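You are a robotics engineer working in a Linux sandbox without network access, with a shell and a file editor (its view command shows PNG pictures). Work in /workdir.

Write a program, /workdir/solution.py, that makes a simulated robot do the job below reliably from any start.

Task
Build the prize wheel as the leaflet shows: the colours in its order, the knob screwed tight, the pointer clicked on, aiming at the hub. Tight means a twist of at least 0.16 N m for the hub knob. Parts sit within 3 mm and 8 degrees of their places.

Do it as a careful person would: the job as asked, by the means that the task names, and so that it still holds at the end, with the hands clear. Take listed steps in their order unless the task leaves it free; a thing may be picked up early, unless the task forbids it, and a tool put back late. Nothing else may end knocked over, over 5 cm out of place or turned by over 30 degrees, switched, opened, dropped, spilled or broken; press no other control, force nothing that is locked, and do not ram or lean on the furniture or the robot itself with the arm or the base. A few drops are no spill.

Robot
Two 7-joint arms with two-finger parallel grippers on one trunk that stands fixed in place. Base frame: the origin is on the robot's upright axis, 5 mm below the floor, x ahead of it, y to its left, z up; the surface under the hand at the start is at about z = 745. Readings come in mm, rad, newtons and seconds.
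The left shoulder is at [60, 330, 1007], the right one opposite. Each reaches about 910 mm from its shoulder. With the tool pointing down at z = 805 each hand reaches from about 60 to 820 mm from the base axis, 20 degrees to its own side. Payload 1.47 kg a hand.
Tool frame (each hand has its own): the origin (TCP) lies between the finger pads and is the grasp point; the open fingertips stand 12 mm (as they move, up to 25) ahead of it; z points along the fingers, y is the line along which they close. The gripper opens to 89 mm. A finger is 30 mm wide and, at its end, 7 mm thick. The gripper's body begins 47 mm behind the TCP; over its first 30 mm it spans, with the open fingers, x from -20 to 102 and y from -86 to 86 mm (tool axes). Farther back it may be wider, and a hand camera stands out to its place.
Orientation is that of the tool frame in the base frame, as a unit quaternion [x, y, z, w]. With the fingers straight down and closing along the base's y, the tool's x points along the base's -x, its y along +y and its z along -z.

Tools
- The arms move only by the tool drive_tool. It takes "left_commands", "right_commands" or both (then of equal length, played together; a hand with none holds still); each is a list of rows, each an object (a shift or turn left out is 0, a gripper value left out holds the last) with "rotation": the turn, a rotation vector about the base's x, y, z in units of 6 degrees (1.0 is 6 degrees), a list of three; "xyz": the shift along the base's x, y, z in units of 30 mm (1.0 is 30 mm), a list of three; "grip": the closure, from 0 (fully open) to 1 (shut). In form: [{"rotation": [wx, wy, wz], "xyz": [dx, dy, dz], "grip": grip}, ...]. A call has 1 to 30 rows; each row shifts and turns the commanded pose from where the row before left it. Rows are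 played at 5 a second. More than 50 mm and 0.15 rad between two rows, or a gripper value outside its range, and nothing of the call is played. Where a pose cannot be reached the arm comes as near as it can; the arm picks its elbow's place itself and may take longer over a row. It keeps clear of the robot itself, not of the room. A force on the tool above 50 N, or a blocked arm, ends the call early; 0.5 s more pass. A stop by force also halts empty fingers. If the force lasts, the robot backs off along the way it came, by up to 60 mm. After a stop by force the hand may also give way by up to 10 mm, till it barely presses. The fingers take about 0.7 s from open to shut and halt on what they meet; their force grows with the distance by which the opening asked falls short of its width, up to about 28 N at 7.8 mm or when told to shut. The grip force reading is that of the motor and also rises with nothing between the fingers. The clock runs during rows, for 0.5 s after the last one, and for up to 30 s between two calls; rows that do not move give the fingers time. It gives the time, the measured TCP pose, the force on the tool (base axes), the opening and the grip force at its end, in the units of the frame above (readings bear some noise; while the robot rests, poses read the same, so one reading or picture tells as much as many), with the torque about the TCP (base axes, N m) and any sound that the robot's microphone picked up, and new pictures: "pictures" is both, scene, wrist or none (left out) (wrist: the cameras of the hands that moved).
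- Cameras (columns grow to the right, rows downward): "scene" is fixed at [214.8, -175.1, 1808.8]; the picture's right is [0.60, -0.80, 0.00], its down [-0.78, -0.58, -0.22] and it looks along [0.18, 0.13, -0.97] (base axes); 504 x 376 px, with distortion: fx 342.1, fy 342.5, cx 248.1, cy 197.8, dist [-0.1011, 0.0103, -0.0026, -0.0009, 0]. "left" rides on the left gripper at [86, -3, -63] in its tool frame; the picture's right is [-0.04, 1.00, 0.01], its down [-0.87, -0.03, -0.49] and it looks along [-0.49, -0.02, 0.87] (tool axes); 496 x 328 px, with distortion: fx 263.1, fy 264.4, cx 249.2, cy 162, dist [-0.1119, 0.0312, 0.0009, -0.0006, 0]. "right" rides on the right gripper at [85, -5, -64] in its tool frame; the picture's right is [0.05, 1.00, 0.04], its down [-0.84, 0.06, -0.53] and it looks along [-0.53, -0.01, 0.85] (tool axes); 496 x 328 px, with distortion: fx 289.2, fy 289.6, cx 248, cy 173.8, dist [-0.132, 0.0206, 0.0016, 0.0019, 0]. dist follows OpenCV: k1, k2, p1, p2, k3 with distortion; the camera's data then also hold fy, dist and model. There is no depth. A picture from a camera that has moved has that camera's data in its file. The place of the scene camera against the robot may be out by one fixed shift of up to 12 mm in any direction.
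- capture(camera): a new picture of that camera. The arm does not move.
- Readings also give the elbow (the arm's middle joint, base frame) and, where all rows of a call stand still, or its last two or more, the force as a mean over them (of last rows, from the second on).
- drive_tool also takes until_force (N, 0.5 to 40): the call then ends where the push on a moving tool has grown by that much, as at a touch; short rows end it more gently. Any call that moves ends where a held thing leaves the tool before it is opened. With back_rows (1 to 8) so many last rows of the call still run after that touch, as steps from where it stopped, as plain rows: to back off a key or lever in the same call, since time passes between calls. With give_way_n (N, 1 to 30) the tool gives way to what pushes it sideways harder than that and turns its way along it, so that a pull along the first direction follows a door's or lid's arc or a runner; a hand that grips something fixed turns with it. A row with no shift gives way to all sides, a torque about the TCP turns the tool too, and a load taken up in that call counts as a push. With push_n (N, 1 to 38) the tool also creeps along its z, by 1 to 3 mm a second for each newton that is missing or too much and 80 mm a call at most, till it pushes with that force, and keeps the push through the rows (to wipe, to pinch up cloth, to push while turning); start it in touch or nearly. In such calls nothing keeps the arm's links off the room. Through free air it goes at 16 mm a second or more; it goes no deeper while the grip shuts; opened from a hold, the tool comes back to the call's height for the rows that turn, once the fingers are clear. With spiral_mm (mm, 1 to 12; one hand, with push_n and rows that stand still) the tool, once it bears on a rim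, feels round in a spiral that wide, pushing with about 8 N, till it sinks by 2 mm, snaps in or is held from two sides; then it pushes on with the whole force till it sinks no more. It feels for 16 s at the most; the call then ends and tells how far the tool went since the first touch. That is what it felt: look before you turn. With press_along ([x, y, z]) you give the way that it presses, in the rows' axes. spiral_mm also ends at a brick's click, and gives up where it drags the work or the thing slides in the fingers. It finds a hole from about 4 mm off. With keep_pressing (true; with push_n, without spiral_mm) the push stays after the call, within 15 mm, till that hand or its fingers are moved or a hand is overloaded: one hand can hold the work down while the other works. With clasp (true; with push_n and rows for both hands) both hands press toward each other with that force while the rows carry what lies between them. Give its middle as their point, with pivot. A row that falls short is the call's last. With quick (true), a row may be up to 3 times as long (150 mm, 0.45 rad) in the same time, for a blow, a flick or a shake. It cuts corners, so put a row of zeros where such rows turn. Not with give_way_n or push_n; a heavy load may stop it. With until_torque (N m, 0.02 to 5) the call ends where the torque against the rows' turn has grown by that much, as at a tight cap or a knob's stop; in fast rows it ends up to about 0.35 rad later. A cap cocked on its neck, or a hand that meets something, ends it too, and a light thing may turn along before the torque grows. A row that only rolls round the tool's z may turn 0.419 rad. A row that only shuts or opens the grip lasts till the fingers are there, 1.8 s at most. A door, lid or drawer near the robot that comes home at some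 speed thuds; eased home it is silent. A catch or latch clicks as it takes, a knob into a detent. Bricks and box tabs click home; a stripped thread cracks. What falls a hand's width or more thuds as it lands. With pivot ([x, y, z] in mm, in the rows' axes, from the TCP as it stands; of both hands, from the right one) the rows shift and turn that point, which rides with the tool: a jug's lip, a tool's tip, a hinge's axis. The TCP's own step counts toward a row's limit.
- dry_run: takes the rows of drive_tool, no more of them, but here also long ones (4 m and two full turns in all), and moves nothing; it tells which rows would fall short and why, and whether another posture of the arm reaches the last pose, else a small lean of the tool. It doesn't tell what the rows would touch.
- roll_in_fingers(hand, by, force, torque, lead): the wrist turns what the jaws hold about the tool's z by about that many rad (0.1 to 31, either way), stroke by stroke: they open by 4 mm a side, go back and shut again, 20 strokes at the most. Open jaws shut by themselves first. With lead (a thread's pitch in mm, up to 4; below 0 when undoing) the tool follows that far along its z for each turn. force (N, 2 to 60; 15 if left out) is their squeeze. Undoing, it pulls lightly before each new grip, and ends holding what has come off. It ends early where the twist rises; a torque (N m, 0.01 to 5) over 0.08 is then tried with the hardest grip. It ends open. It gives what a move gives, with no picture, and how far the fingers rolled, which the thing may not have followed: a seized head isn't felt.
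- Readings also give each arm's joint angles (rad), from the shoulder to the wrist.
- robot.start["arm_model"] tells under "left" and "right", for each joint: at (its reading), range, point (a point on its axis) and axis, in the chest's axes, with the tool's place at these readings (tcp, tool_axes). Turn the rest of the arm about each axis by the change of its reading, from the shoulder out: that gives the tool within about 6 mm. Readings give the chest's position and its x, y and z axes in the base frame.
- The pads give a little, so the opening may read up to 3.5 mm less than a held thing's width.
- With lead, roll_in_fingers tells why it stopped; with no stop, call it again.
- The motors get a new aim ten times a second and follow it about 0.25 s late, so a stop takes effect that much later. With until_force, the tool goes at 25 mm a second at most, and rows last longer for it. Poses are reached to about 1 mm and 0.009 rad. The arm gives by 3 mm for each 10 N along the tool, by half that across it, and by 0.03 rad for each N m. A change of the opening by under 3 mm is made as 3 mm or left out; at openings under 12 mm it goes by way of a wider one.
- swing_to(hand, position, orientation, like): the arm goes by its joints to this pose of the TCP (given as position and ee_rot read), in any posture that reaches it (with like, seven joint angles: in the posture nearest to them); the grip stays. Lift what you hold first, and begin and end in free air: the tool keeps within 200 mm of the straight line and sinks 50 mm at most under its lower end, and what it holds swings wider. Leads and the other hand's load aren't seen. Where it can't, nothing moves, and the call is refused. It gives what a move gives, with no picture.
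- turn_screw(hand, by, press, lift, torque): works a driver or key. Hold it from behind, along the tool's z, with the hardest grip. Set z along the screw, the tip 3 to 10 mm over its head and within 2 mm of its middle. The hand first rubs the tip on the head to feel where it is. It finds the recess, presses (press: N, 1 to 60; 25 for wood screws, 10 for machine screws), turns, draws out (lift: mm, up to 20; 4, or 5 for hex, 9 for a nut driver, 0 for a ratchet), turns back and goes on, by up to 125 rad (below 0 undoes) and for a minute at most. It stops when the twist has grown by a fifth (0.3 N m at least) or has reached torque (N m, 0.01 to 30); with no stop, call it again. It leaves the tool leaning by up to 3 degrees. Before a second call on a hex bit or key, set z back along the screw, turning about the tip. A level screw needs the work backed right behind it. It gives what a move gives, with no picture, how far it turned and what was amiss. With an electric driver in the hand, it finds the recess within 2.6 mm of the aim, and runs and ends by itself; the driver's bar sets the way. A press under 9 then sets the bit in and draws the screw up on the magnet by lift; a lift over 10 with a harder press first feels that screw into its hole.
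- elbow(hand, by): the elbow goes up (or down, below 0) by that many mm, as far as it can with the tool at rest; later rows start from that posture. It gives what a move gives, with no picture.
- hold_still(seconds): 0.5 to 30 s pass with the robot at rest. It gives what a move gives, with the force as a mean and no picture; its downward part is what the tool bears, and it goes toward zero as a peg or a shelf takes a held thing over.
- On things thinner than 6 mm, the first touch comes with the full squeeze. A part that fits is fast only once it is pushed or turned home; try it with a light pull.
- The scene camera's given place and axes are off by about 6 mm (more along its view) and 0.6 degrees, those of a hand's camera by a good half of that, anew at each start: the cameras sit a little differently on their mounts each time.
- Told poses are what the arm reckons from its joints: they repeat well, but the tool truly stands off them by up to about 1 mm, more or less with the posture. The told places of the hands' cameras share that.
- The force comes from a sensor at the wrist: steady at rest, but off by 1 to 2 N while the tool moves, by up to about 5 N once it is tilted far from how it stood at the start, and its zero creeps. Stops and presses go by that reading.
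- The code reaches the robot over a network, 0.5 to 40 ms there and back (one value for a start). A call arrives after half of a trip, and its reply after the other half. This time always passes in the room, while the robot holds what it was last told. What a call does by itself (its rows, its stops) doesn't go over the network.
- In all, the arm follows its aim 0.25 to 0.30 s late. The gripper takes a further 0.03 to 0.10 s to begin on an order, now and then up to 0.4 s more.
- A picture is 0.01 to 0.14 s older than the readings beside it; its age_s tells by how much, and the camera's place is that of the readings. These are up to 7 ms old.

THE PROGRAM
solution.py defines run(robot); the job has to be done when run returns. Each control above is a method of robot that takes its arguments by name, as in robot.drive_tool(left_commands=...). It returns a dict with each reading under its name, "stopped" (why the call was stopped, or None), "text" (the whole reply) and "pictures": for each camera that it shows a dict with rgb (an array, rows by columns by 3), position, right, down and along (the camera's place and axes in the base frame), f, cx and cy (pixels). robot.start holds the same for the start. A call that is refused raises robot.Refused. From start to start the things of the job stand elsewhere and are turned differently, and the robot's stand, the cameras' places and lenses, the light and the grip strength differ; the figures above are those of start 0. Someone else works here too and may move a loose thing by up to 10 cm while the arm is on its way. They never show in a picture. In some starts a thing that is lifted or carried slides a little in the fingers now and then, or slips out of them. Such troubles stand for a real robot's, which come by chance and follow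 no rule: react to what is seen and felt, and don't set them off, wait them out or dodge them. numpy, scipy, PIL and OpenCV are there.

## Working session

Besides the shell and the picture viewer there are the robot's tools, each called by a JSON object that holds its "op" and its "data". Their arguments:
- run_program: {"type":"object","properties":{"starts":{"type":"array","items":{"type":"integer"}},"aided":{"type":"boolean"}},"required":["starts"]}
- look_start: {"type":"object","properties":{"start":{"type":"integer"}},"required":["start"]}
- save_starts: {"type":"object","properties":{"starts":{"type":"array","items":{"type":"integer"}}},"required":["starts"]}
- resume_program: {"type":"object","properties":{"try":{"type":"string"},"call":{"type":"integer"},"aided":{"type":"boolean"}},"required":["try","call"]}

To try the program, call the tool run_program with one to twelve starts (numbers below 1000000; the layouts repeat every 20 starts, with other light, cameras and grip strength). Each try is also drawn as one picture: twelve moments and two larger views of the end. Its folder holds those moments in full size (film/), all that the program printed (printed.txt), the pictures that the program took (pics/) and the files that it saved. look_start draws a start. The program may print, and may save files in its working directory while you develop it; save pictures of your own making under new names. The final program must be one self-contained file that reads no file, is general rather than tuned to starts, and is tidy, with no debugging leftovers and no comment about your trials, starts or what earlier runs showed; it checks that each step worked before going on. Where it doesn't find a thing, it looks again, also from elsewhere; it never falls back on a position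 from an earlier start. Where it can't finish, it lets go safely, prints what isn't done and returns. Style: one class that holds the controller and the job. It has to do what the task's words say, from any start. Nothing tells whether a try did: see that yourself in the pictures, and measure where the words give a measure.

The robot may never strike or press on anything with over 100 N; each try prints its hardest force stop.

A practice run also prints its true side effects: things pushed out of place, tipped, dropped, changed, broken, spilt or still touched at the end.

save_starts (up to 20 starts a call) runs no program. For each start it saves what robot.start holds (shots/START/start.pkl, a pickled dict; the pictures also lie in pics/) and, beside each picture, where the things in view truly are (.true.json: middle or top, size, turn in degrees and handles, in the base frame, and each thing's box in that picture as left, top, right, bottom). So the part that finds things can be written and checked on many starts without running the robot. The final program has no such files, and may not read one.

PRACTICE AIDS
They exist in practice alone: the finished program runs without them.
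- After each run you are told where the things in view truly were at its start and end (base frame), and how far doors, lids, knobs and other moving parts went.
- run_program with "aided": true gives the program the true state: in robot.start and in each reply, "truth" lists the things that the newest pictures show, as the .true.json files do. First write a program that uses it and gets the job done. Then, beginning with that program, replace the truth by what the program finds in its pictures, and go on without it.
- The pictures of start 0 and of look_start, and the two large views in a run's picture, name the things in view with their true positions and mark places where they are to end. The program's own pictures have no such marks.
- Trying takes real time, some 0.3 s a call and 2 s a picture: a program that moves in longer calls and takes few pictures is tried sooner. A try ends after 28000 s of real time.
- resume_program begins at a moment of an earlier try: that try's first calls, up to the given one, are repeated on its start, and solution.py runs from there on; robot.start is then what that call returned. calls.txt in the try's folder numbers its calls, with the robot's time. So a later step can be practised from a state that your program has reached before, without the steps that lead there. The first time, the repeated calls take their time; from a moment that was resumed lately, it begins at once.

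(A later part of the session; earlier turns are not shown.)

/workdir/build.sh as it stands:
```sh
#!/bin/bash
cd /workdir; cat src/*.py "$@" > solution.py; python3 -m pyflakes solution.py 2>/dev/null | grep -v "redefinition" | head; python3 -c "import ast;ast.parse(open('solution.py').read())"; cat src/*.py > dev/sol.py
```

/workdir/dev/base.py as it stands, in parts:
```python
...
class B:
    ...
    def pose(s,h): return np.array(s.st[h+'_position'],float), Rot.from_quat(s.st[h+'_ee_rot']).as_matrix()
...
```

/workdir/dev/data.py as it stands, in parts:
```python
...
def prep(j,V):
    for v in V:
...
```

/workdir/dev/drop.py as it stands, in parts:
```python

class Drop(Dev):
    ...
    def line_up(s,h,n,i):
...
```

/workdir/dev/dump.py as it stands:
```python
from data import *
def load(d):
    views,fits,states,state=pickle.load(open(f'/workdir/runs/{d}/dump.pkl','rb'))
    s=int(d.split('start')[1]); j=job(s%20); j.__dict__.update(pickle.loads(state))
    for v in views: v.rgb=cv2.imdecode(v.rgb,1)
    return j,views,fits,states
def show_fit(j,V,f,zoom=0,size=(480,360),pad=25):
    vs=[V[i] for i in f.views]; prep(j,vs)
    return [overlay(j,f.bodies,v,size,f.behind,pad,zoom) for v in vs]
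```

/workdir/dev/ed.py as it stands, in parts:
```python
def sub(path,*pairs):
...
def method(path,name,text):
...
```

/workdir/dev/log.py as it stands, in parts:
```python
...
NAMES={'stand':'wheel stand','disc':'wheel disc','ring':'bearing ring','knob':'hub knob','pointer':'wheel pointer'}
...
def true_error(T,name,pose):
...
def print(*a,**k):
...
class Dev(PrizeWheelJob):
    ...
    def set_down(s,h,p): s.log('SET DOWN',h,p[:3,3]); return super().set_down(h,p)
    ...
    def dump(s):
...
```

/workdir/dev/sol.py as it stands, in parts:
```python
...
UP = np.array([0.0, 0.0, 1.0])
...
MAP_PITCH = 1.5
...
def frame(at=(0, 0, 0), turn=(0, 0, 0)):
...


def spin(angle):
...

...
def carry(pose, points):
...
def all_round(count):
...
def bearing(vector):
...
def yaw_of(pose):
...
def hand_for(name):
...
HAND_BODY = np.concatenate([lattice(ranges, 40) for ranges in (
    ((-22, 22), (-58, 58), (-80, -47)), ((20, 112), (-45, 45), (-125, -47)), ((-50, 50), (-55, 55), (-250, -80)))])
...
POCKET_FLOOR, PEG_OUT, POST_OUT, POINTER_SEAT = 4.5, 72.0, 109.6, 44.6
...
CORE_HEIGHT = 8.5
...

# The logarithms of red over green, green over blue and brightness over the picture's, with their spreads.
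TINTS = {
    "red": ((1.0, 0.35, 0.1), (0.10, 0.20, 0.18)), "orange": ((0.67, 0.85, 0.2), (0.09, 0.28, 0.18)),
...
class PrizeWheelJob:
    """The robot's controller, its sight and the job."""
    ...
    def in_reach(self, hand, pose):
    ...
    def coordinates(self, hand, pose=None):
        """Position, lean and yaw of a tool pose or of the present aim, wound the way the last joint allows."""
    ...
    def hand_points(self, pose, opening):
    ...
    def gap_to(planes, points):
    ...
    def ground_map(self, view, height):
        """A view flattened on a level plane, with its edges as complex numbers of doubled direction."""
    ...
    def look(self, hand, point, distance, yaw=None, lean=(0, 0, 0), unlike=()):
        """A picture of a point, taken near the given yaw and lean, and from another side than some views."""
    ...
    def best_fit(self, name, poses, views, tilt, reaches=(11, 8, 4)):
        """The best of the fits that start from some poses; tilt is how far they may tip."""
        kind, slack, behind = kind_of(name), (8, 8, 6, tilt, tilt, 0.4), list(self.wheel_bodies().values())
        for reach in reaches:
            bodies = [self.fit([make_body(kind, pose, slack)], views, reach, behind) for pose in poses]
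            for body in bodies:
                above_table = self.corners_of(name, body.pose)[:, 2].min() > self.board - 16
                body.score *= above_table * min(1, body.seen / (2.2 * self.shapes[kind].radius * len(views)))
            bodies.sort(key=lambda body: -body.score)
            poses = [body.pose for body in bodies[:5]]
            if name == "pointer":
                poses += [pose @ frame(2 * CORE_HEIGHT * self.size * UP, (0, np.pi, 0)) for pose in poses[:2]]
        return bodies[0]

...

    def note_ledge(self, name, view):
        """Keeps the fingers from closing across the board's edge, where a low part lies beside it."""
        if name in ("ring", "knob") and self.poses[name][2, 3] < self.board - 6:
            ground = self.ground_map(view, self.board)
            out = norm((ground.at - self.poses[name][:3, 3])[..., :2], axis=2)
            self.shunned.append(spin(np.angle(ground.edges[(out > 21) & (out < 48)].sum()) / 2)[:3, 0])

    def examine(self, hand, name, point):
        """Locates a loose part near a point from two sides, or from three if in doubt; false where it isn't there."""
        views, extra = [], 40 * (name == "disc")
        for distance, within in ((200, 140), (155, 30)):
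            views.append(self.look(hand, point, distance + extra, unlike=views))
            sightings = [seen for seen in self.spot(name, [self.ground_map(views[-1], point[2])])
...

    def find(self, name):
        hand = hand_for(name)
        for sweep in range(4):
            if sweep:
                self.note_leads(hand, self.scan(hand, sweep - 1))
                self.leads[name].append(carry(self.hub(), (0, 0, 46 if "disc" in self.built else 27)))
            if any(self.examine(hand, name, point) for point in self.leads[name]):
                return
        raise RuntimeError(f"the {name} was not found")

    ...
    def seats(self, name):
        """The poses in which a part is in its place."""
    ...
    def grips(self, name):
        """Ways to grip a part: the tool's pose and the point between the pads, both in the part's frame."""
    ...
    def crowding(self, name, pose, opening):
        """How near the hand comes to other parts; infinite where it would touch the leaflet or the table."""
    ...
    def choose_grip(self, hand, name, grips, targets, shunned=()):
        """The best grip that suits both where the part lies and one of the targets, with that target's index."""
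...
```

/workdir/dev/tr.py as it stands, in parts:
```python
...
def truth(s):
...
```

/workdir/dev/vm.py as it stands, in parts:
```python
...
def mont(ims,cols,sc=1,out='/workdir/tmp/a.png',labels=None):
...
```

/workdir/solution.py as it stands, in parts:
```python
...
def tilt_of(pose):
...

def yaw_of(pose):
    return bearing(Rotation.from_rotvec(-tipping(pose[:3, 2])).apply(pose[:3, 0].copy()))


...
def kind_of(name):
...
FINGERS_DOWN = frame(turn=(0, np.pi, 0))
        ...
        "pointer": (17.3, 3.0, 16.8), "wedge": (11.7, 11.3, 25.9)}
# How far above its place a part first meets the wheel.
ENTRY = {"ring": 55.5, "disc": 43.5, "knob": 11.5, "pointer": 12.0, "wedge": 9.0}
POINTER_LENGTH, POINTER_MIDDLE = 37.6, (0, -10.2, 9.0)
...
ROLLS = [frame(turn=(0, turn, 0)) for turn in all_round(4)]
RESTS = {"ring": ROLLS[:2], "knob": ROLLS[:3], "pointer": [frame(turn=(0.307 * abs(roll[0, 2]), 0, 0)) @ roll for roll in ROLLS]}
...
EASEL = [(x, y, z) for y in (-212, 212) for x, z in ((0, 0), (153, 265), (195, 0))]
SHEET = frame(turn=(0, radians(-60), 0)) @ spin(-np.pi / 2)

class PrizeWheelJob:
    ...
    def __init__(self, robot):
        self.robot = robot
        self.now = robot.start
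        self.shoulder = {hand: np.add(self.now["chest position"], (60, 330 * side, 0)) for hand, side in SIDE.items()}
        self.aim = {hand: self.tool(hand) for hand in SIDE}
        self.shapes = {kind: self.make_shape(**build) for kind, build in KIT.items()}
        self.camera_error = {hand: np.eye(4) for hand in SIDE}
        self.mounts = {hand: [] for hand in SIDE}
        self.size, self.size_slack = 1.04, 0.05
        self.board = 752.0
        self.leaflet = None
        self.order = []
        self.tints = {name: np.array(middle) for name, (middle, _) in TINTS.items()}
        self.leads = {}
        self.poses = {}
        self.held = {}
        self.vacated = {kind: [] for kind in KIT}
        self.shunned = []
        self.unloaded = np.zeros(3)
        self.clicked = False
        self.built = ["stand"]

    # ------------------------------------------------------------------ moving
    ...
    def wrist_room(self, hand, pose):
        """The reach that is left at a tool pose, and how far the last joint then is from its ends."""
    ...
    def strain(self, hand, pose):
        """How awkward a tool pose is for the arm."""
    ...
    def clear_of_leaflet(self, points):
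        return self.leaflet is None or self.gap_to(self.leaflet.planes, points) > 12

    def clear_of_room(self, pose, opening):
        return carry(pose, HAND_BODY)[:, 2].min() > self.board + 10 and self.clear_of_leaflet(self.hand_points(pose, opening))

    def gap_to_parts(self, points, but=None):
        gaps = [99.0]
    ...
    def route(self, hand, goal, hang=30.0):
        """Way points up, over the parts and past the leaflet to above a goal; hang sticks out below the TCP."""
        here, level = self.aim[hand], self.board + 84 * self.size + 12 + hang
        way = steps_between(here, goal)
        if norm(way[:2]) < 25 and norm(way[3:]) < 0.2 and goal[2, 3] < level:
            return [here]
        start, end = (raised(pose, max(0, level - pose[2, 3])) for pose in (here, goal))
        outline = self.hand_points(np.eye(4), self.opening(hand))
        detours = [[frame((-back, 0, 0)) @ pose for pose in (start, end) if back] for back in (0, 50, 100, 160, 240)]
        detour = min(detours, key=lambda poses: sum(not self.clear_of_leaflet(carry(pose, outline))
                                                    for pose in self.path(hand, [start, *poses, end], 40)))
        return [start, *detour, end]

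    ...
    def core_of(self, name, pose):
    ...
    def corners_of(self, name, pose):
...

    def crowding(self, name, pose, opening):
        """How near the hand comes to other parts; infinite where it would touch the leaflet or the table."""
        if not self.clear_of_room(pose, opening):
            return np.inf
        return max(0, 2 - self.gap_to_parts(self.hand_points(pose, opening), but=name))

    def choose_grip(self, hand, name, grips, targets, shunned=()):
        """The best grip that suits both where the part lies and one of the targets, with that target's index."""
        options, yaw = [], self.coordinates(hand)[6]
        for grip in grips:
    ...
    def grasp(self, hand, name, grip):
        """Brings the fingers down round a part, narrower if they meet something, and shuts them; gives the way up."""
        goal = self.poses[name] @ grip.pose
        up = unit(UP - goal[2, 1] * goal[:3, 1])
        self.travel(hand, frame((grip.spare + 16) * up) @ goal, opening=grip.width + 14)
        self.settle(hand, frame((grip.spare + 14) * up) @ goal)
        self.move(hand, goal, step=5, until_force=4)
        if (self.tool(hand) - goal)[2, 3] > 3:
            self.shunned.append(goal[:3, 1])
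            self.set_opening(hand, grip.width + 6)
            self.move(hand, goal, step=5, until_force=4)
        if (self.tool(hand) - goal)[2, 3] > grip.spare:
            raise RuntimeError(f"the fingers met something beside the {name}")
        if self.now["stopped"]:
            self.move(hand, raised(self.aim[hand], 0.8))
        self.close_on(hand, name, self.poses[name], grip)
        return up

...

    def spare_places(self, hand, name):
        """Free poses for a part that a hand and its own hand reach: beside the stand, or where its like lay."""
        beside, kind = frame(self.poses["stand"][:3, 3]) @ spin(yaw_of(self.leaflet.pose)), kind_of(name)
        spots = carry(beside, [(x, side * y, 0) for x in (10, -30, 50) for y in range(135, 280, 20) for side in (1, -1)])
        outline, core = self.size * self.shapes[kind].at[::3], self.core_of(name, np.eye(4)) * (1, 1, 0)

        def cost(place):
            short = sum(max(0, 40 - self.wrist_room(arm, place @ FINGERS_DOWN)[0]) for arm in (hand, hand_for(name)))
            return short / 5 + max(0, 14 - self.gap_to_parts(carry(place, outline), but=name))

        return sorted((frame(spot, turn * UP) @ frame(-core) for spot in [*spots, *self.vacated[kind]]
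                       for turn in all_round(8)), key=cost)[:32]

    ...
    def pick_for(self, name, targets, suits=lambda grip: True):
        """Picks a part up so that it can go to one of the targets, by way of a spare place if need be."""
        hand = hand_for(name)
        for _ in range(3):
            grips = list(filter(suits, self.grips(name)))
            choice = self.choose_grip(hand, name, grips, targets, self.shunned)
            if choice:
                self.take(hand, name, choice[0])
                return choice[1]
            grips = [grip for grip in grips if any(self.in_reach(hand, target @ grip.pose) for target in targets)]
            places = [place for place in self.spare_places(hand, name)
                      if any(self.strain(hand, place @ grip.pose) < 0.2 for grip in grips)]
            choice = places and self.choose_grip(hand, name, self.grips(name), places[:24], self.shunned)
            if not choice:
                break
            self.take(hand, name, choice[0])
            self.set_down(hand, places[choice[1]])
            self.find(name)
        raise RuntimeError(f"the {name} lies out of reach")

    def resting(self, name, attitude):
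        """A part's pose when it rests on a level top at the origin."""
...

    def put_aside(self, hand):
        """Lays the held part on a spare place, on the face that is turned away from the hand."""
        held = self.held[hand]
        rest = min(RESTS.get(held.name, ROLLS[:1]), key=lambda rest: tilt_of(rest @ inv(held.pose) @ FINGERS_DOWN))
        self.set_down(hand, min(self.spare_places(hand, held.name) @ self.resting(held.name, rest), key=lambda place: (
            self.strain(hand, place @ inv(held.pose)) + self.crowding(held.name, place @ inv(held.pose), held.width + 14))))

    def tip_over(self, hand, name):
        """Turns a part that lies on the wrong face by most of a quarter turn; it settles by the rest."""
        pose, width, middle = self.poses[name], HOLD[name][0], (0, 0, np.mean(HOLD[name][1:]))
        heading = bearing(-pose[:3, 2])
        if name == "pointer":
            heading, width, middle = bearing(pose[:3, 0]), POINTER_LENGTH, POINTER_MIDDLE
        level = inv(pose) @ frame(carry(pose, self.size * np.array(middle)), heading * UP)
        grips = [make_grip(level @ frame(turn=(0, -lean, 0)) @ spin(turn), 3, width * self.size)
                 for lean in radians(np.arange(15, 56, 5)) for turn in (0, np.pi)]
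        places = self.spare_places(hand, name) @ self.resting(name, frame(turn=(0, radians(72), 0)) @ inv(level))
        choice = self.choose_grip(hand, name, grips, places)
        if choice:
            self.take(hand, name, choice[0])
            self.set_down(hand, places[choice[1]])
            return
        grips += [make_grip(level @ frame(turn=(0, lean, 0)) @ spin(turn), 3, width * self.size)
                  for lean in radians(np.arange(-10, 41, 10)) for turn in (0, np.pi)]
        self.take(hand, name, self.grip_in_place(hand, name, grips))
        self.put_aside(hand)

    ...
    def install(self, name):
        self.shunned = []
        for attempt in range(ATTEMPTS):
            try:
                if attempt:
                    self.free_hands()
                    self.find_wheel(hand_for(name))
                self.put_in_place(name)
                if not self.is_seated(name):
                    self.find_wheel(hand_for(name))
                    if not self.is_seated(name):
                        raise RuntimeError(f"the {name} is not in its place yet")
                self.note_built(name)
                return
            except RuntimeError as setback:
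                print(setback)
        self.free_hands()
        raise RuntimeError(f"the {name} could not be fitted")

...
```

View /workdir/tmp/a.png

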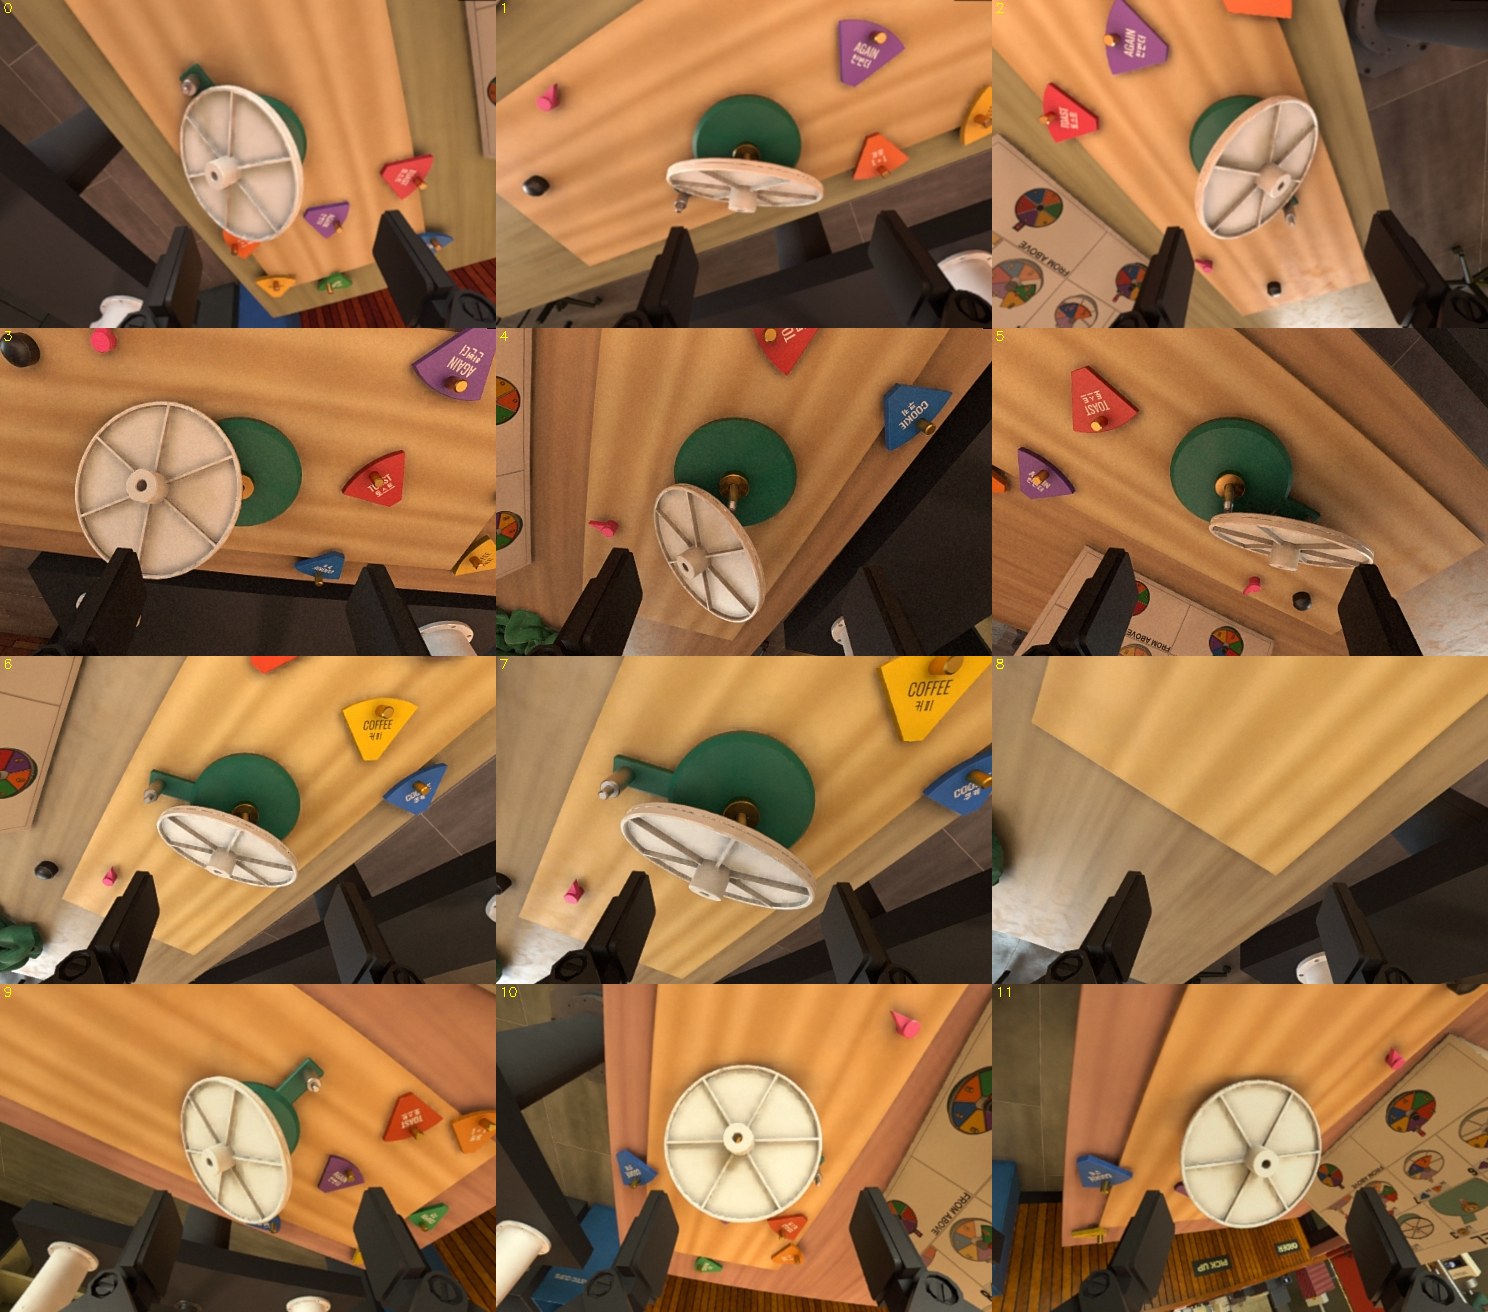

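```bash
cd /workdir && ./py - <<'EOF'
from dump import *
ims=[]
for d,n in (('023_start61','ring'),('023_start70','pointer')):
    j,V,F,S=load(d)
    fs=[f for f in F if f.tag=='loose' and f.name==n]
    for f in fs[1:3]:
        vs=[V[i] for i in f.views]; prep(j,vs)
        print(vs[-1].truth[NAMES[n]])
        ims+=show_fit(j,V,f,0,380,30)
mont(ims,4)
EOF
```

```text
{'name': 'bearing ring', 'centre': [550.0, 347.0, 748.0], 'size': [35.0, 33.0, 12.0], 'yaw': 9.0, 'tilt': 0, 'foot_top_z': [742.0, 754.0]}Traceback (most recent call last):
  File "<stdin>", line 9, in <module>
  File "/workdir/dev/dump.py", line 9, in show_fit
    return [overlay(j,f.bodies,v,size,f.behind,pad,zoom) for v in vs]
            ~~~~~~~^^^^^^^^^^^^^^^^^^^^^^^^^^^^^^^^^^^^^
  File "/workdir/dev/data.py", line 25, in overlay
    im=cv2.warpAffine(v.rgb,np.array([[z,0,-z*lo[0]],[0,z,-z*lo[1]]]),size,flags=cv2.INTER_CUBIC)
cv2.error: OpenCV(4.12.0) :-1: error: (-5:Bad argument) in function 'warpAffine'
> Overload resolution failed:
>  - Can't parse 'dsize'. Input argument doesn't provide sequence protocol
>  - Can't parse 'dsize'. Input argument doesn't provide sequence protocol
```

View /workdir/tmp/a.png

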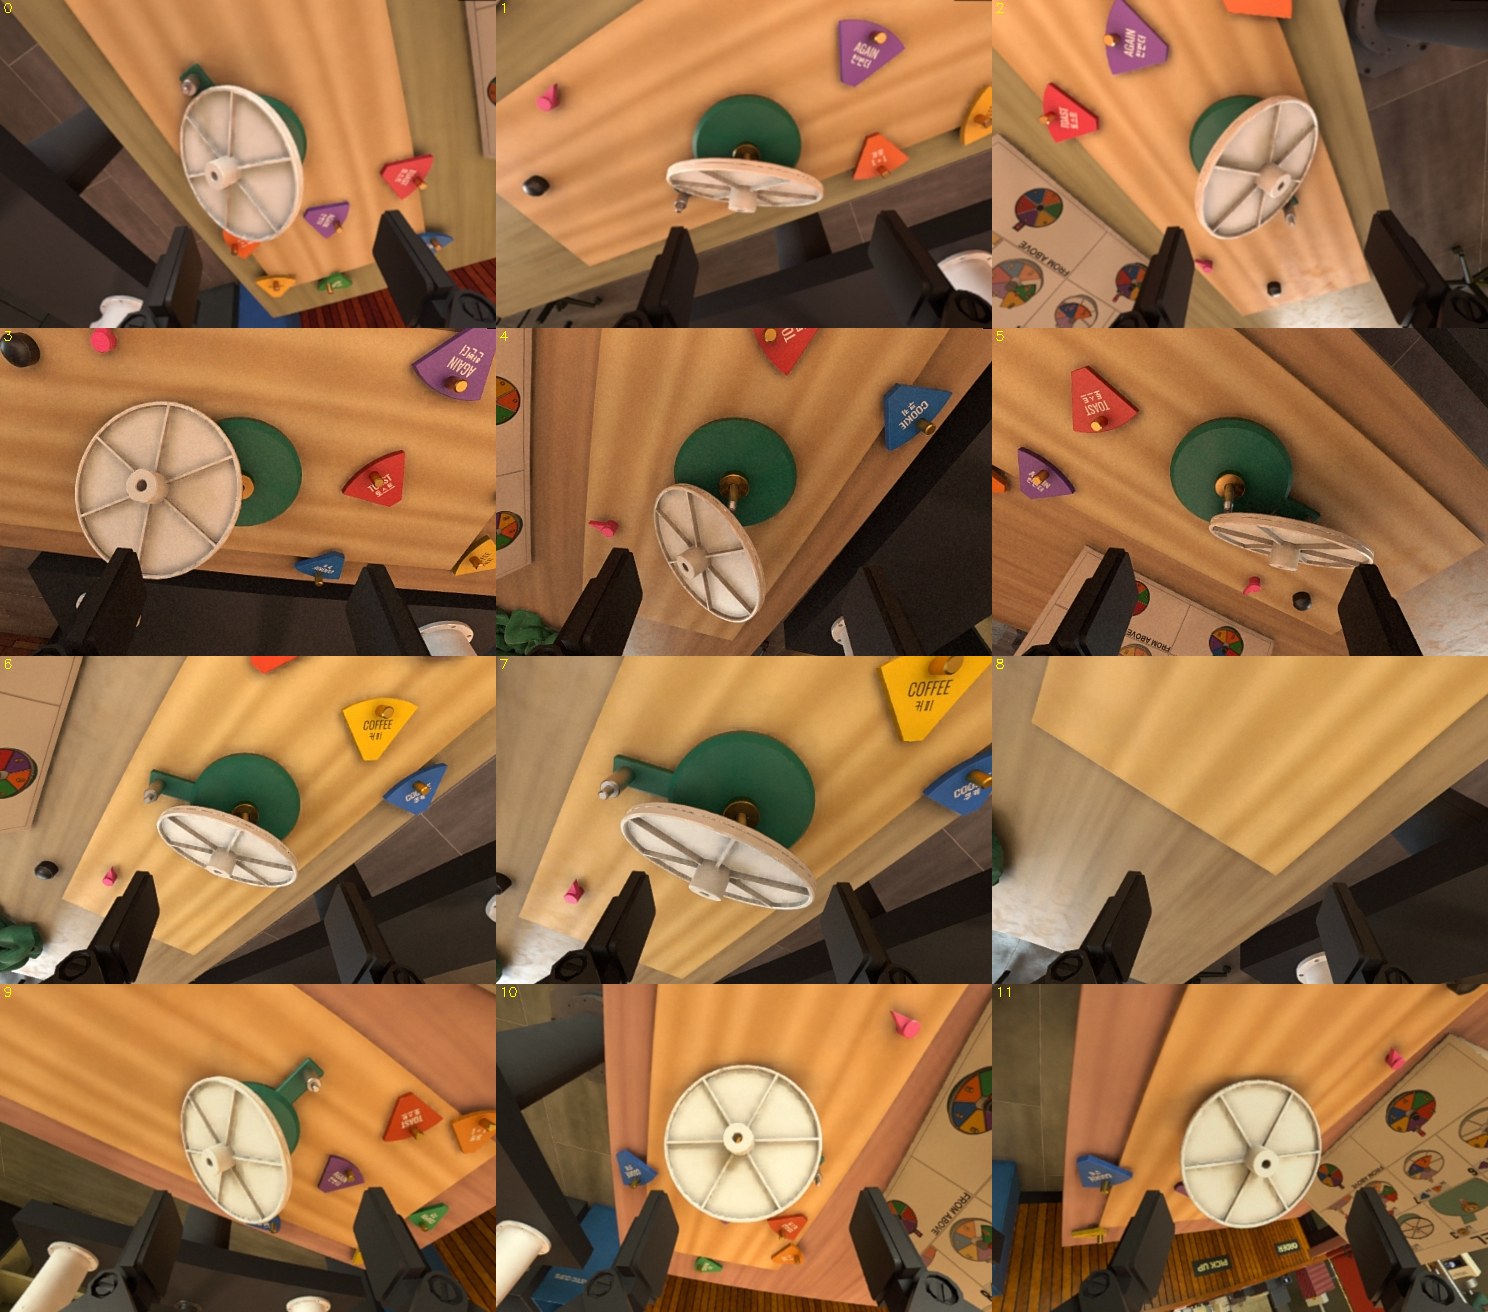

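```bash
cd /workdir; ./py - <<'EOF'
from dump import *
ims=[]
for d,n in (('023_start61','ring'),('023_start70','pointer')):
    j,V,F,S=load(d)
    fs=[f for f in F if f.tag=='loose' and f.name==n]
    for f in fs[1:2]:
        vs=[V[i] for i in f.views]; prep(j,vs)
        print(vs[-1].truth[NAMES[n]])
        ims+=show_fit(j,V,f,0,(380,300),60)
mont(ims,4)
EOF
```

```text
{'name': 'bearing ring', 'centre': [550.0, 347.0, 748.0], 'size': [35.0, 33.0, 12.0], 'yaw': 9.0, 'tilt': 0, 'foot_top_z': [742.0, 754.0]}
{'name': 'wheel pointer', 'centre': [659.0, 366.0, 738.0], 'size': [17.0, 36.0, 17.0], 'yaw': -126.0, 'tilt': 89, 'foot_top_z': [725.0, 752.0]}
```

View /workdir/tmp/a.png

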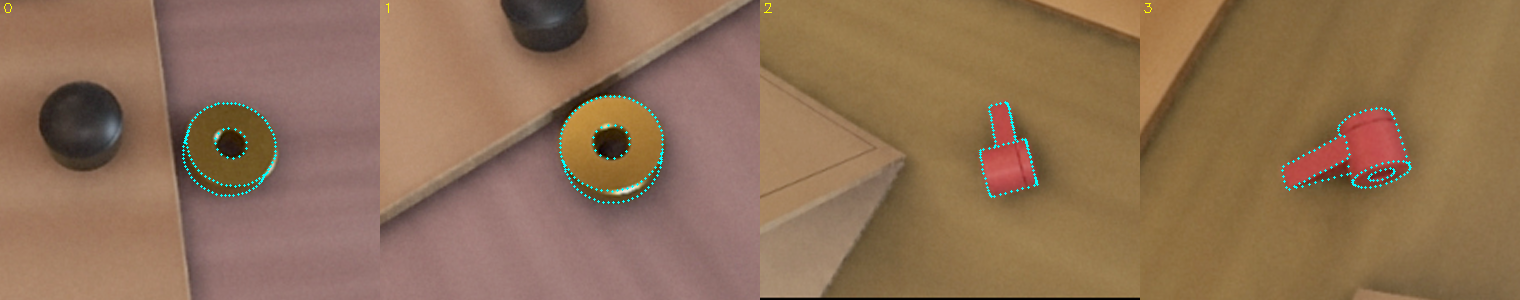

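```bash
cd /workdir && cat dev/dump.py; ./py - <<'EOF'
from dump import *
j,V,F,S=load('023_start61')
fs=[f for f in F if f.tag=='loose' and f.name=='ring']
for f in fs:
    vs=[V[i] for i in f.views]; prep(j,vs)
    j.poses['ring']=f.bodies[0].pose
    for v in vs:
        j.shunned=[]; j.note_ledge('ring',v); print(np.round([np.degrees(bearing(a)) for a in j.shunned]),end=' ')
    c=j.choose_grip('left','ring',j.grips('ring'),j.seats('ring'),j.shunned)
    print(np.degrees(j.coordinates('left',j.poses['ring']@c[0].pose)[6]))
for g in j.grips('ring'):
    if not g.lean:
        p=j.poses['ring']@g.pose; print(round(np.degrees(j.coordinates('left',p)[6])),j.crowding('ring',p,g.width+14),end='; ')
print(); print(j.poses['knob'][:3,3], j.leaflet.pose[:3,3], np.degrees(yaw_of(j.leaflet.pose)))
j,V,F,S=load('023_start70')
print(j.poses['pointer'][:3,3], j.leaflet.pose[:3,3], np.degrees(yaw_of(j.leaflet.pose)), carry(inv(j.leaflet.pose),j.poses['pointer'][:3,3]))
for g in j.grips('pointer'):
    p=j.poses['pointer']@g.pose
    print(round(np.degrees(j.coordinates('left',p)[6])),round(np.degrees(g.lean)),'%.2f'%g.pose[1,2],j.in_reach('left',p),'%.0f'%j.gap_to(j.leaflet.planes,j.hand_points(p,g.width+14)),'%.0f'%(carry(p,HAND_BODY)[:,2].min()-j.board))
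EOF
```

```text
from data import *
def load(d):
    views,fits,states,state=pickle.load(open(f'/workdir/runs/{d}/dump.pkl','rb'))
    s=int(d.split('start')[1]); j=job(s%20); j.__dict__.update(pickle.loads(state))
    for v in views: v.rgb=cv2.imdecode(v.rgb,1)
    return j,views,fits,states
def show_fit(j,V,f,zoom=0,size=(480,360),pad=25):
    vs=[V[i] for i in f.views]; prep(j,vs)
    return [overlay(j,f.bodies,v,size,f.behind,pad,zoom) for v in vs]
[9.] [8.] 183.41048165805796
[67.] [86.] 86.62087660094977
[80.] [-89.] 97.67043592667679
[90.] [64.] 69.98059930044346
[-85.] [77.] 82.52450782335579
[79.] [-88.] 88.1985063093873
88 0; 103 0; 118 0; 133 0; 148 0; 163 0; 178 0; 193 0; 208 0; 223 0; 238 0; 253 0; 268 0; 283 0; 298 0; 313 0; 328 0; 343 0; 358 0; 13 0; 28 0; 43 0; 58 0; 73 0; 
[542.75 288.28 749.62] [754.75 -18.53 741.55] 6.923448572940105
[671.26 367.38 741.13] [696.59 147.13 732.31] 4.9117871076421 [ -6.38 221.61   8.82]
48 40 0.38 True 5 -19
48 32 0.25 True 4 -2
48 24 0.11 True 2 16
45 125 0.11 True 8 8
51 125 0.11 True -0 8
48 16 -0.03 True 1 33
46 117 -0.03 True 6 25
50 117 -0.03 True -4 25
48 8 -0.17 True -0 49
47 109 -0.16 True 5 41
49 109 -0.16 True -8 41
48 0 -0.30 True -3 64
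48 101 -0.29 True 3 53
48 101 -0.29 True -13 53
48 8 -0.43 True -7 61
49 109 -0.42 True 3 51
47 109 -0.42 True -16 51
48 16 -0.55 True -12 58
50 117 -0.54 True -1 47
46 117 -0.54 True -20 47
48 24 -0.66 True -11 52
51 125 -0.65 True 2 42
45 125 -0.65 False -20 42
48 32 -0.76 True -12 46
48 40 -0.84 False -11 39
228 40 -0.84 False -11 -19
228 32 -0.76 True -12 -2
228 24 -0.66 True -11 16
225 125 -0.65 False -20 8
231 125 -0.65 True 2 8
228 16 -0.55 True -12 33
226 117 -0.54 True -20 25
230 117 -0.54 True -1 25
228 8 -0.43 True -7 49
227 109 -0.42 True -16 41
229 109 -0.42 True 3 41
228 0 -0.30 True -3 64
228 101 -0.29 True -13 53
228 101 -0.29 True 3 53
228 8 -0.17 True -0 61
229 109 -0.16 True -8 51
227 109 -0.16 True 5 51
228 16 -0.03 True 1 58
230 117 -0.03 True -4 47
226 117 -0.03 True 6 47
228 24 0.11 True 2 52
231 125 0.11 True -1 42
225 125 0.11 True 8 42
228 32 0.25 True 4 46
228 40 0.38 True 5 39
```

```bash
cd /workdir && ./py - <<'EOF'
from ed import *
sub('50','''            if name == "pointer":
                poses += [pose @ frame(2 * CORE_HEIGHT * self.size * UP, (0, np.pi, 0)) for pose in poses[:2]]
''','''            poses += [pose @ twin for pose in poses[:2] for twin in LOOKS_ALIKE.get(name, [])]
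''')
sub('00','''
# The logarithms of red''','''LOOKS_ALIKE = {"pointer": [frame(2 * CORE_HEIGHT * UP, (0, np.pi, 0))], "disc": [spin(radians(20)), spin(radians(40))]}

# The logarithms of red''')
method('50','note_ledge','''
    def note_ledge(self, name, view):
        """Notes the way across the board's edge, where a part lies close beside it."""
        ground = self.ground_map(view, self.board)
        about = (ground.at - self.poses[name][:3, 3]) @ (1, 1j, 0)
        about, edges = about[abs(about) < 60], ground.edges[abs(about) < 60]
        length, angle = max((np.histogram((about * np.exp(-1j * angle)).real, np.arange(15, 43, 3),
                                          weights=(edges * np.exp(-2j * angle)).real)[0].max(), angle) for angle in all_round(90))
        beside = name in ("ring", "knob") and self.poses[name][2, 3] < self.board - 6 and length * MAP_PITCH > 20
        self.ledge = spin(angle)[:3, 0] * beside
        return length * MAP_PITCH, angle
''')
sub('50','''    def find(self, name):
        hand = hand_for(name)
''','''    def find_leaning_disc(self, hand):
        """Locates a fallen disc that leans on the axle or on the post."""
        views, guesses = [], []
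        for _ in range(2):
            views.append(self.look(hand, carry(self.poses["stand"], (0, 20, 60)), 320, unlike=views))
        for top, span, turn in product(((0, 0, 72), (0, POST_OUT, 56)), (105, 130, 160), all_round(18)):
            guesses.append(self.poses["stand"] @ frame(self.size * np.array(top), turn * UP)
                           @ frame(turn=(0, np.arcsin(top[2] / span), 0)) @ frame((self.size * (span - 89), 0, 0)))
        disc = self.best_fit("disc", guesses, views, 0.2, (14, 12, 8, 4))
        if disc.score > 0.58:
            self.poses["disc"] = disc.pose
        return disc.score > 0.58

    def find(self, name):
        hand = hand_for(name)
        if name == "disc" and name not in self.poses and self.find_leaning_disc(hand):
            return
''')
EOF
./build.sh dev/log.py dev/drop.py; ./py - <<'EOF'
from dump import *
import re,time
for d in ('023_start60','023_start63','023_start66','023_start67'):
    j,V,F,S=load(d)
    vs=V[36:39]; prep(j,vs)
    for pair in ((0,1),(1,2),(0,2)):
        it=iter([vs[i] for i in pair]); j.look=lambda *a,**k: next(it)
        bf=PrizeWheelJob.best_fit; R=[]
        j.best_fit=lambda *a,**k: (R.append(bf(j,*a,**k)),R[-1])[1]
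        t=time.time(); r=j.find_leaning_disc('left'); print(d,r,'%.2f'%R[-1].score,R[-1].seen.round(),true_error(vs[pair[1]].truth,'disc',R[-1].pose),'%.0fs'%(time.time()-t))
import glob
for d in sorted(glob.glob('runs/02[0-3]_*/dump.pkl')):
    j,V,F,S=load(d.split('/')[1])
    for f in [f for f in F if f.tag=='loose' and f.name in('ring','knob') and f.bodies[0].pose[2,3]<j.board-6]:
        vs=[V[i] for i in f.views]; prep(j,vs); j.poses[f.name]=f.bodies[0].pose
        print(d,f.name,[np.round(np.array(j.note_ledge(f.name,v))*(1,57.3)) for v in vs])
EOF
```

```text
023_start60 True 0.79 833.0 [ 0.79  0.11  0.71 -4.87 -1.01] 8s
023_start60 True 0.78 817.0 [ 1.05 -0.21  0.6  -4.9  -0.37] 8s
023_start60 True 0.83 897.0 [ 0.96  0.17  0.53  9.12 -0.27] 7s
023_start63 True 0.89 868.0 [-0.75 -0.17  0.28 -1.49 -0.22] 7s
023_start63 True 0.83 782.0 [-1.3  -0.33  0.14  9.96 -0.09] 7s
023_start63 True 0.89 787.0 [-0.92 -0.04 -0.09 -1.45 -0.16] 7s
023_start66 True 0.83 779.0 [ 1.02 -0.89 -0.1   0.05  0.66] 7s
023_start66 True 0.82 404.0 [ 1.06 -0.87  0.19  0.05  0.68] 4s
023_start66 True 0.81 375.0 [ 0.85 -0.71 -0.71  0.01  0.61] 4s
023_start67 True 0.89 889.0 [ 0.56 -0.13  0.43  6.41 -0.23] 8s
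023_start67 True 0.91 903.0 [ 0.21 -0.29  0.27  6.54 -0.09] 7s
023_start67 True 0.84 908.0 [ 0.34 -0.6   0.09  6.56 -0.09] 7s
runs/020_start11/dump.pkl ring [array([103., 168.]), array([ 94., 168.])]
runs/020_start11/dump.pkl ring [array([ 82., 168.]), array([ 72., 168.])]
runs/020_start12/dump.pkl ring [array([ 37., 180.]), array([ 47., 176.])]
runs/020_start13/dump.pkl knob [array([ 93., 172.]), array([ 85., 172.])]
runs/020_start18/dump.pkl knob [array([ 73., 180.]), array([ 91., 180.])]
runs/020_start5/dump.pkl ring [array([ 33., 148.]), array([ 26., 312.])]
runs/022_start11/dump.pkl ring [array([103., 168.]), array([ 94., 168.])]
runs/022_start15/dump.pkl ring [array([ 76., 280.]), array([ 72., 280.])]
runs/022_start15/dump.pkl knob [array([ 71., 192.]), array([ 64., 188.])]
runs/022_start16/dump.pkl ring [array([ 41., 284.]), array([45., 16.])]
runs/022_start16/dump.pkl knob [array([ 71., 192.]), array([ 73., 192.])]
runs/022_start19/dump.pkl knob [array([ 63., 176.]), array([ 77., 176.])]
runs/022_start2/dump.pkl ring [array([ 36., 104.]), array([ 35., 328.])]
runs/023_start60/dump.pkl ring [array([ 69., 180.]), array([ 88., 180.])]
runs/023_start61/dump.pkl ring [array([ 35., 276.]), array([37.,  0.])]
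runs/023_start61/dump.pkl ring [array([111., 272.]), array([ 86., 268.])]
runs/023_start61/dump.pkl ring [array([ 76., 268.]), array([ 85., 276.])]
runs/023_start61/dump.pkl ring [array([ 89., 272.]), array([ 95., 272.])]
runs/023_start61/dump.pkl ring [array([ 80., 276.]), array([109., 272.])]
runs/023_start61/dump.pkl ring [array([ 86., 272.]), array([ 81., 276.])]
runs/023_start67/dump.pkl ring [array([ 35., 168.]), array([ 49., 168.])]
runs/023_start70/dump.pkl ring [array([ 23., 164.]), array([ 27., 328.])]
runs/023_start70/dump.pkl knob [array([ 45., 100.]), array([ 65., 192.])]
```

```bash
cd /workdir && for f in $(grep -l "left the tool" runs/*/log.txt); do echo $f; grep -B3 "drive_tool.*left the tool" $f | cut -c1-190; done
```

```text
runs/017_start0/log.txt
[191 439] take blue lean 0 yaw -165 w 11.5
[196 445]     drive_tool right {'until_force': 4} [717.6, -380.6, 790.2] F [0.6, 0.3, 0.4] M -0.01 w 25.6 []
[198 448]     drive_tool right {'until_force': 8} [717.9, -380.1, 802.4] F [0.5, 0.5, 0.0] M -0.02 w 11.5 []
[199 449]     drive_tool right {} [679.2, -295.4, 884.2] F [0.2, 0.5, 0.6] M -0.01 w 0.0 ['stopped in row 6 (right hand): the held thing left the tool; the commanded pose is now the measured
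runs/017_start8/log.txt
[235 474] take orange lean 0 yaw -238 w 12.5
[242 484]     drive_tool right {'until_force': 4} [632.5, -465.7, 796.8] F [-0.2, 1.2, 0.5] M 0.03 w 26.8 []
[244 487]     drive_tool right {'until_force': 8} [634.9, -465.0, 808.4] F [0.1, 1.2, 0.1] M 0.04 w 12.4 []
[245 488]     drive_tool right {} [633.5, -461.4, 907.3] F [0.0, 1.4, 0.1] M 0.04 w 0.0 ['stopped in row 4 (right hand): the held thing left the tool; the commanded pose is now the measured 
runs/020_start11/log.txt
[67 124]     drive_tool left {'until_force': 8} [781.8, 281.5, 788.5] F [-0.4, -0.8, 0.0] M 0.03 w 47.2 []
[69 129]     drive_tool left {'until_force': 4} [782.1, 280.7, 768.0] F [-0.3, -0.7, -0.1] M 0.02 w 47.2 []
[71 131]     drive_tool left {'until_force': 8} [782.0, 280.7, 780.2] F [-0.4, -0.8, -0.8] M 0.02 w 32.5 []
[72 133]     drive_tool left {} [756.4, 255.5, 874.3] F [-0.6, -1.0, 0.3] M 0.02 w 0.0 ['stopped in row 4 (left hand): the held thing left the tool; the commanded pose is now the measured on
runs/020_start13/log.txt
[252 509]     drive_tool right {'until_force': 8} [639.9, -301.7, 807.5] F [-0.1, 0.2, 0.6] M -0.01 w 26.8 []
[254 514]     drive_tool right {'until_force': 4} [639.9, -302.2, 781.5] F [-0.1, -0.6, 0.5] M -0.02 w 26.4 []
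[256 517]     drive_tool right {'until_force': 8} [639.7, -301.9, 792.7] F [-0.3, -0.6, 0.3] M -0.03 w 12.3 []
[257 518]     drive_tool right {} [629.3, -285.3, 892.7] F [-0.3, -0.3, 0.4] M -0.02 w 0.0 ['stopped in row 4 (right hand): the held thing left the tool; the commanded pose is now the measur
runs/022_start11/log.txt
[182 435]     drive_tool right {'until_force': 8} [503.5, -214.7, 810.9] F [0.2, -0.2, 0.0] M 0.01 w 26.0 []
[183 438]     drive_tool right {'until_force': 4} [503.8, -214.6, 785.6] F [-0.1, -0.3, 0.1] M 0.01 w 26.0 []
[185 442]     drive_tool right {'until_force': 8} [503.2, -214.7, 797.6] F [-0.1, -0.1, -0.8] M 0.01 w 11.6 []
[186 443]     drive_tool right {} [512.4, -194.6, 881.8] F [0.1, 0.0, -0.2] M 0.01 w 0.0 ['stopped in row 6 (right hand): the held thing left the tool; the commanded pose is now the measured
runs/022_start15/log.txt
[204 463]     drive_tool right {'until_force': 8} [402.1, -182.6, 814.4] F [-0.2, -0.2, 0.1] M -0.01 w 25.1 []
[209 468]     drive_tool right {'until_force': 4} [401.3, -182.0, 788.2] F [-0.2, -0.3, 0.0] M -0.01 w 25.1 []
[211 471]     drive_tool right {'until_force': 8} [402.0, -181.7, 800.4] F [-0.5, -0.2, -0.3] M -0.01 w 12.1 []
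[212 472]     drive_tool right {} [416.0, -54.5, 885.0] F [-0.6, -0.7, -0.3] M -0.01 w 0.0 ['heard: thud', 'stopped in row 6 (right hand): the held thing left the tool; the commanded pose is
runs/022_start19/log.txt
[269 555]     drive_tool right {'until_force': 8} [427.6, -204.1, 803.9] F [0.2, -0.1, 0.7] M 0.0 w 26.9 []
[271 557]     drive_tool right {'until_force': 4} [426.8, -204.0, 777.7] F [0.3, 0.0, 0.8] M 0.0 w 26.9 []
[273 560]     drive_tool right {'until_force': 8} [426.5, -204.6, 789.6] F [0.5, -0.5, 0.1] M 0.0 w 12.2 []
[274 561]     drive_tool right {} [441.8, -162.2, 879.2] F [0.4, 0.1, 0.3] M 0.0 w 0.0 ['stopped in row 4 (right hand): the held thing left the tool; the commanded pose is now the measured o
```

```bash
cd /workdir && ./py - <<'EOF'
from ed import *
method('50','note_ledge','''
    def note_ledge(self, name, view):
        """Notes the way across the board's edge, where a low part lies close beside it."""
        ground = self.ground_map(view, self.board)
        about = (ground.at - self.poses[name][:3, 3]) @ (1, 1j, 0)
        about, edges = about[abs(about) < 60], ground.edges[abs(about) < 60]
        length, angle = max((np.histogram((about * turn).real, np.arange(15, 43, 3), weights=(edges * turn ** 2).real)[0].max(),
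                             -np.angle(turn)) for turn in np.exp(1j * all_round(90)))
        beside = name in RESTS and self.core_of(name, self.poses[name])[2] < self.board + 3 and length * MAP_PITCH > 55
        self.ledge = spin(angle)[:3, 0] * beside
''')
sub('00','''        self.shunned = []
''','''        self.ledge = np.zeros(3)
        self.blocked = []
''')
sub('10','''    def clear_of_room(self, pose, opening):
        return carry(pose, HAND_BODY)[:, 2].min() > self.board + 10 and self.clear_of_leaflet(self.hand_points(pose, opening))

''','',
'''        here, level = self.aim[hand], self.board + 84 * self.size + 12 + hang
''','''        tops = [self.corners_of(name, pose)[:, 2].max() for name, pose in self.poses.items()]
        here, level = self.aim[hand], max([self.board + 84 * self.size, *tops]) + 12 + hang
''')
method('60','crowding','''
    def crowding(self, name, pose, opening):
        """How near the hand comes to other parts and the leaflet; infinite where it would meet that or the table."""
        points = self.hand_points(pose, opening)
        gap = self.gap_to(self.leaflet.planes, points)
        if gap < -5 or carry(pose, HAND_BODY)[:, 2].min() < self.board + 10:
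            return np.inf
        return max(0, 2 - self.gap_to_parts(points, but=name)) + (gap < LEAFLET_GAP) * (CRAMPED + LEAFLET_GAP - gap)
''')
sub('10','self.gap_to(self.leaflet.planes, points) > 12','self.gap_to(self.leaflet.planes, points) > LEAFLET_GAP')
sub('00','''SHEET = frame(''','''LEAFLET_GAP = 12.0
# The cost above which a grip serves only to fetch a part to a better place.
CRAMPED = 30.0
SHEET = frame(''')
sub('00','''LEAFLET_GAP = 12.0
# The cost above which a grip serves only to fetch a part to a better place.
CRAMPED = 30.0
''','''LEAFLET_GAP = 12.0
''','''# How far above its place a part first meets the wheel.
''','''# The cost above which a grip serves only to fetch a part to a better place.
CRAMPED = 30.0
# How far above its place a part first meets the wheel.
''')
method('60','choose_grip','''
    def choose_grip(self, hand, name, grips, targets, limit=np.inf):
        """The best grip that suits both where the part lies and one of the targets, with that target's index."""
        options, yaw, best = [], self.coordinates(hand)[6], None
        for grip in grips:
            pose = self.poses[name] @ grip.pose
            if self.in_reach(hand, pose):
                again = (np.reshape(self.blocked, (-1, 3)) @ pose[:3, 1]) ** 2
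                cost = (3 * grip.lean + self.strain(hand, pose) + 0.1 * abs(self.coordinates(hand, pose)[6] - yaw)
                        + 4 * abs(pose[2, 1]) + 6 * abs(self.ledge @ pose[:3, 1]) + sum(again + 3 * again ** 30))
                options += [(cost + self.strain(hand, goal) + 0.05 * norm(goal[:3, 0] - pose[:3, 0]), grip, index)
                            for index, goal in enumerate(targets @ grip.pose) if self.in_reach(hand, goal)]
        for cost, grip, index in sorted(options, key=lambda option: option[0]):
            if cost >= limit:
                break
            cost += sum(self.crowding(name, pose @ grip.pose, grip.width + 14) for pose in (self.poses[name], targets[index]))
            if cost < limit:
                limit, best = cost, (grip, index)
        return best
''')
sub('60','self.shunned.append(goal[:3, 1])','self.blocked.append(goal[:3, 1])',
'''        self.clicked = False

    def grip_in_place''','''        self.clicked, self.blocked, self.ledge = False, [], np.zeros(3)

    def grip_in_place''',
'''        self.shunned = []
        for attempt''','''        for attempt''',
'self.choose_grip(hand, name, grips, targets, self.shunned)','self.choose_grip(hand, name, grips, targets, CRAMPED)',
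'places[:24], self.shunned)','places[:24])',
'''[place for place in self.spare_places(hand, name)
''','''[place for place in self.spare_places(hand, name, nearest_rest(name, self.poses[name]))
''',
'''self.spare_places(hand, name) @ self.resting(name, frame(turn=(0, radians(72), 0)) @ inv(level))''',
'''self.spare_places(hand, name, frame(turn=(0, radians(72), 0)) @ inv(level))''')
method('60','spare_places','''
    def spare_places(self, hand, name, attitude):
        """Free poses for a part that a hand and its own hand reach: beside the stand, or where its like lay."""
        beside, kind = frame(self.poses["stand"][:3, 3]) @ spin(yaw_of(self.leaflet.pose)), kind_of(name)
        spots = carry(beside, [(x, side * y, 0) for x in (10, -30, 50) for y in range(135, 280, 20) for side in (1, -1)])
        rest = frame(-np.r_[self.core_of(name, attitude)[:2], self.corners_of(name, attitude)[:, 2].min()]) @ attitude
        outline = self.size * self.shapes[kind].at[::3]

        def cost(place):
            above = frame(place[:3, 3]) @ FINGERS_DOWN
            short = sum(max(0, 40 - self.wrist_room(arm, above)[0]) for arm in (hand, hand_for(name)))
            return short / 5 + max(0, 14 - self.gap_to_parts(carry(place, outline), but=name))

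        places = [frame(spot, turn * UP) @ rest for spot in [*spots, *self.vacated[kind]] for turn in all_round(8)]
        return sorted(places, key=cost)[:32]
''')
method('60','resting','')
method('60','put_aside','''
    def put_aside(self, hand):
        """Lays the held part on a spare place, on the face that is turned away from the hand."""
        held = self.held[hand]

        def cost(place):
            tool = place @ inv(held.pose)
            return self.strain(hand, tool) + self.crowding(held.name, tool, held.width + 14)

        rest = nearest_rest(held.name, FINGERS_DOWN @ held.pose)
        self.set_down(hand, min(self.spare_places(hand, held.name, rest), key=cost))
''')
sub('00','''def yaw_of(pose):''','''def nearest_rest(name, pose):
    """The way of lying into which a part settles from a pose."""
    return min(RESTS.get(name, ROLLS[:1]), key=lambda rest: tilt_of(rest @ inv(pose)))


def yaw_of(pose):''')
EOF
grep -n "shunned\|clear_of_room\|resting" src/*.py; ./build.sh dev/log.py dev/drop.py; python3 -m pyflakes solution.py 2>&1 | head
```

```text
python3.13: No module named pyflakes
```

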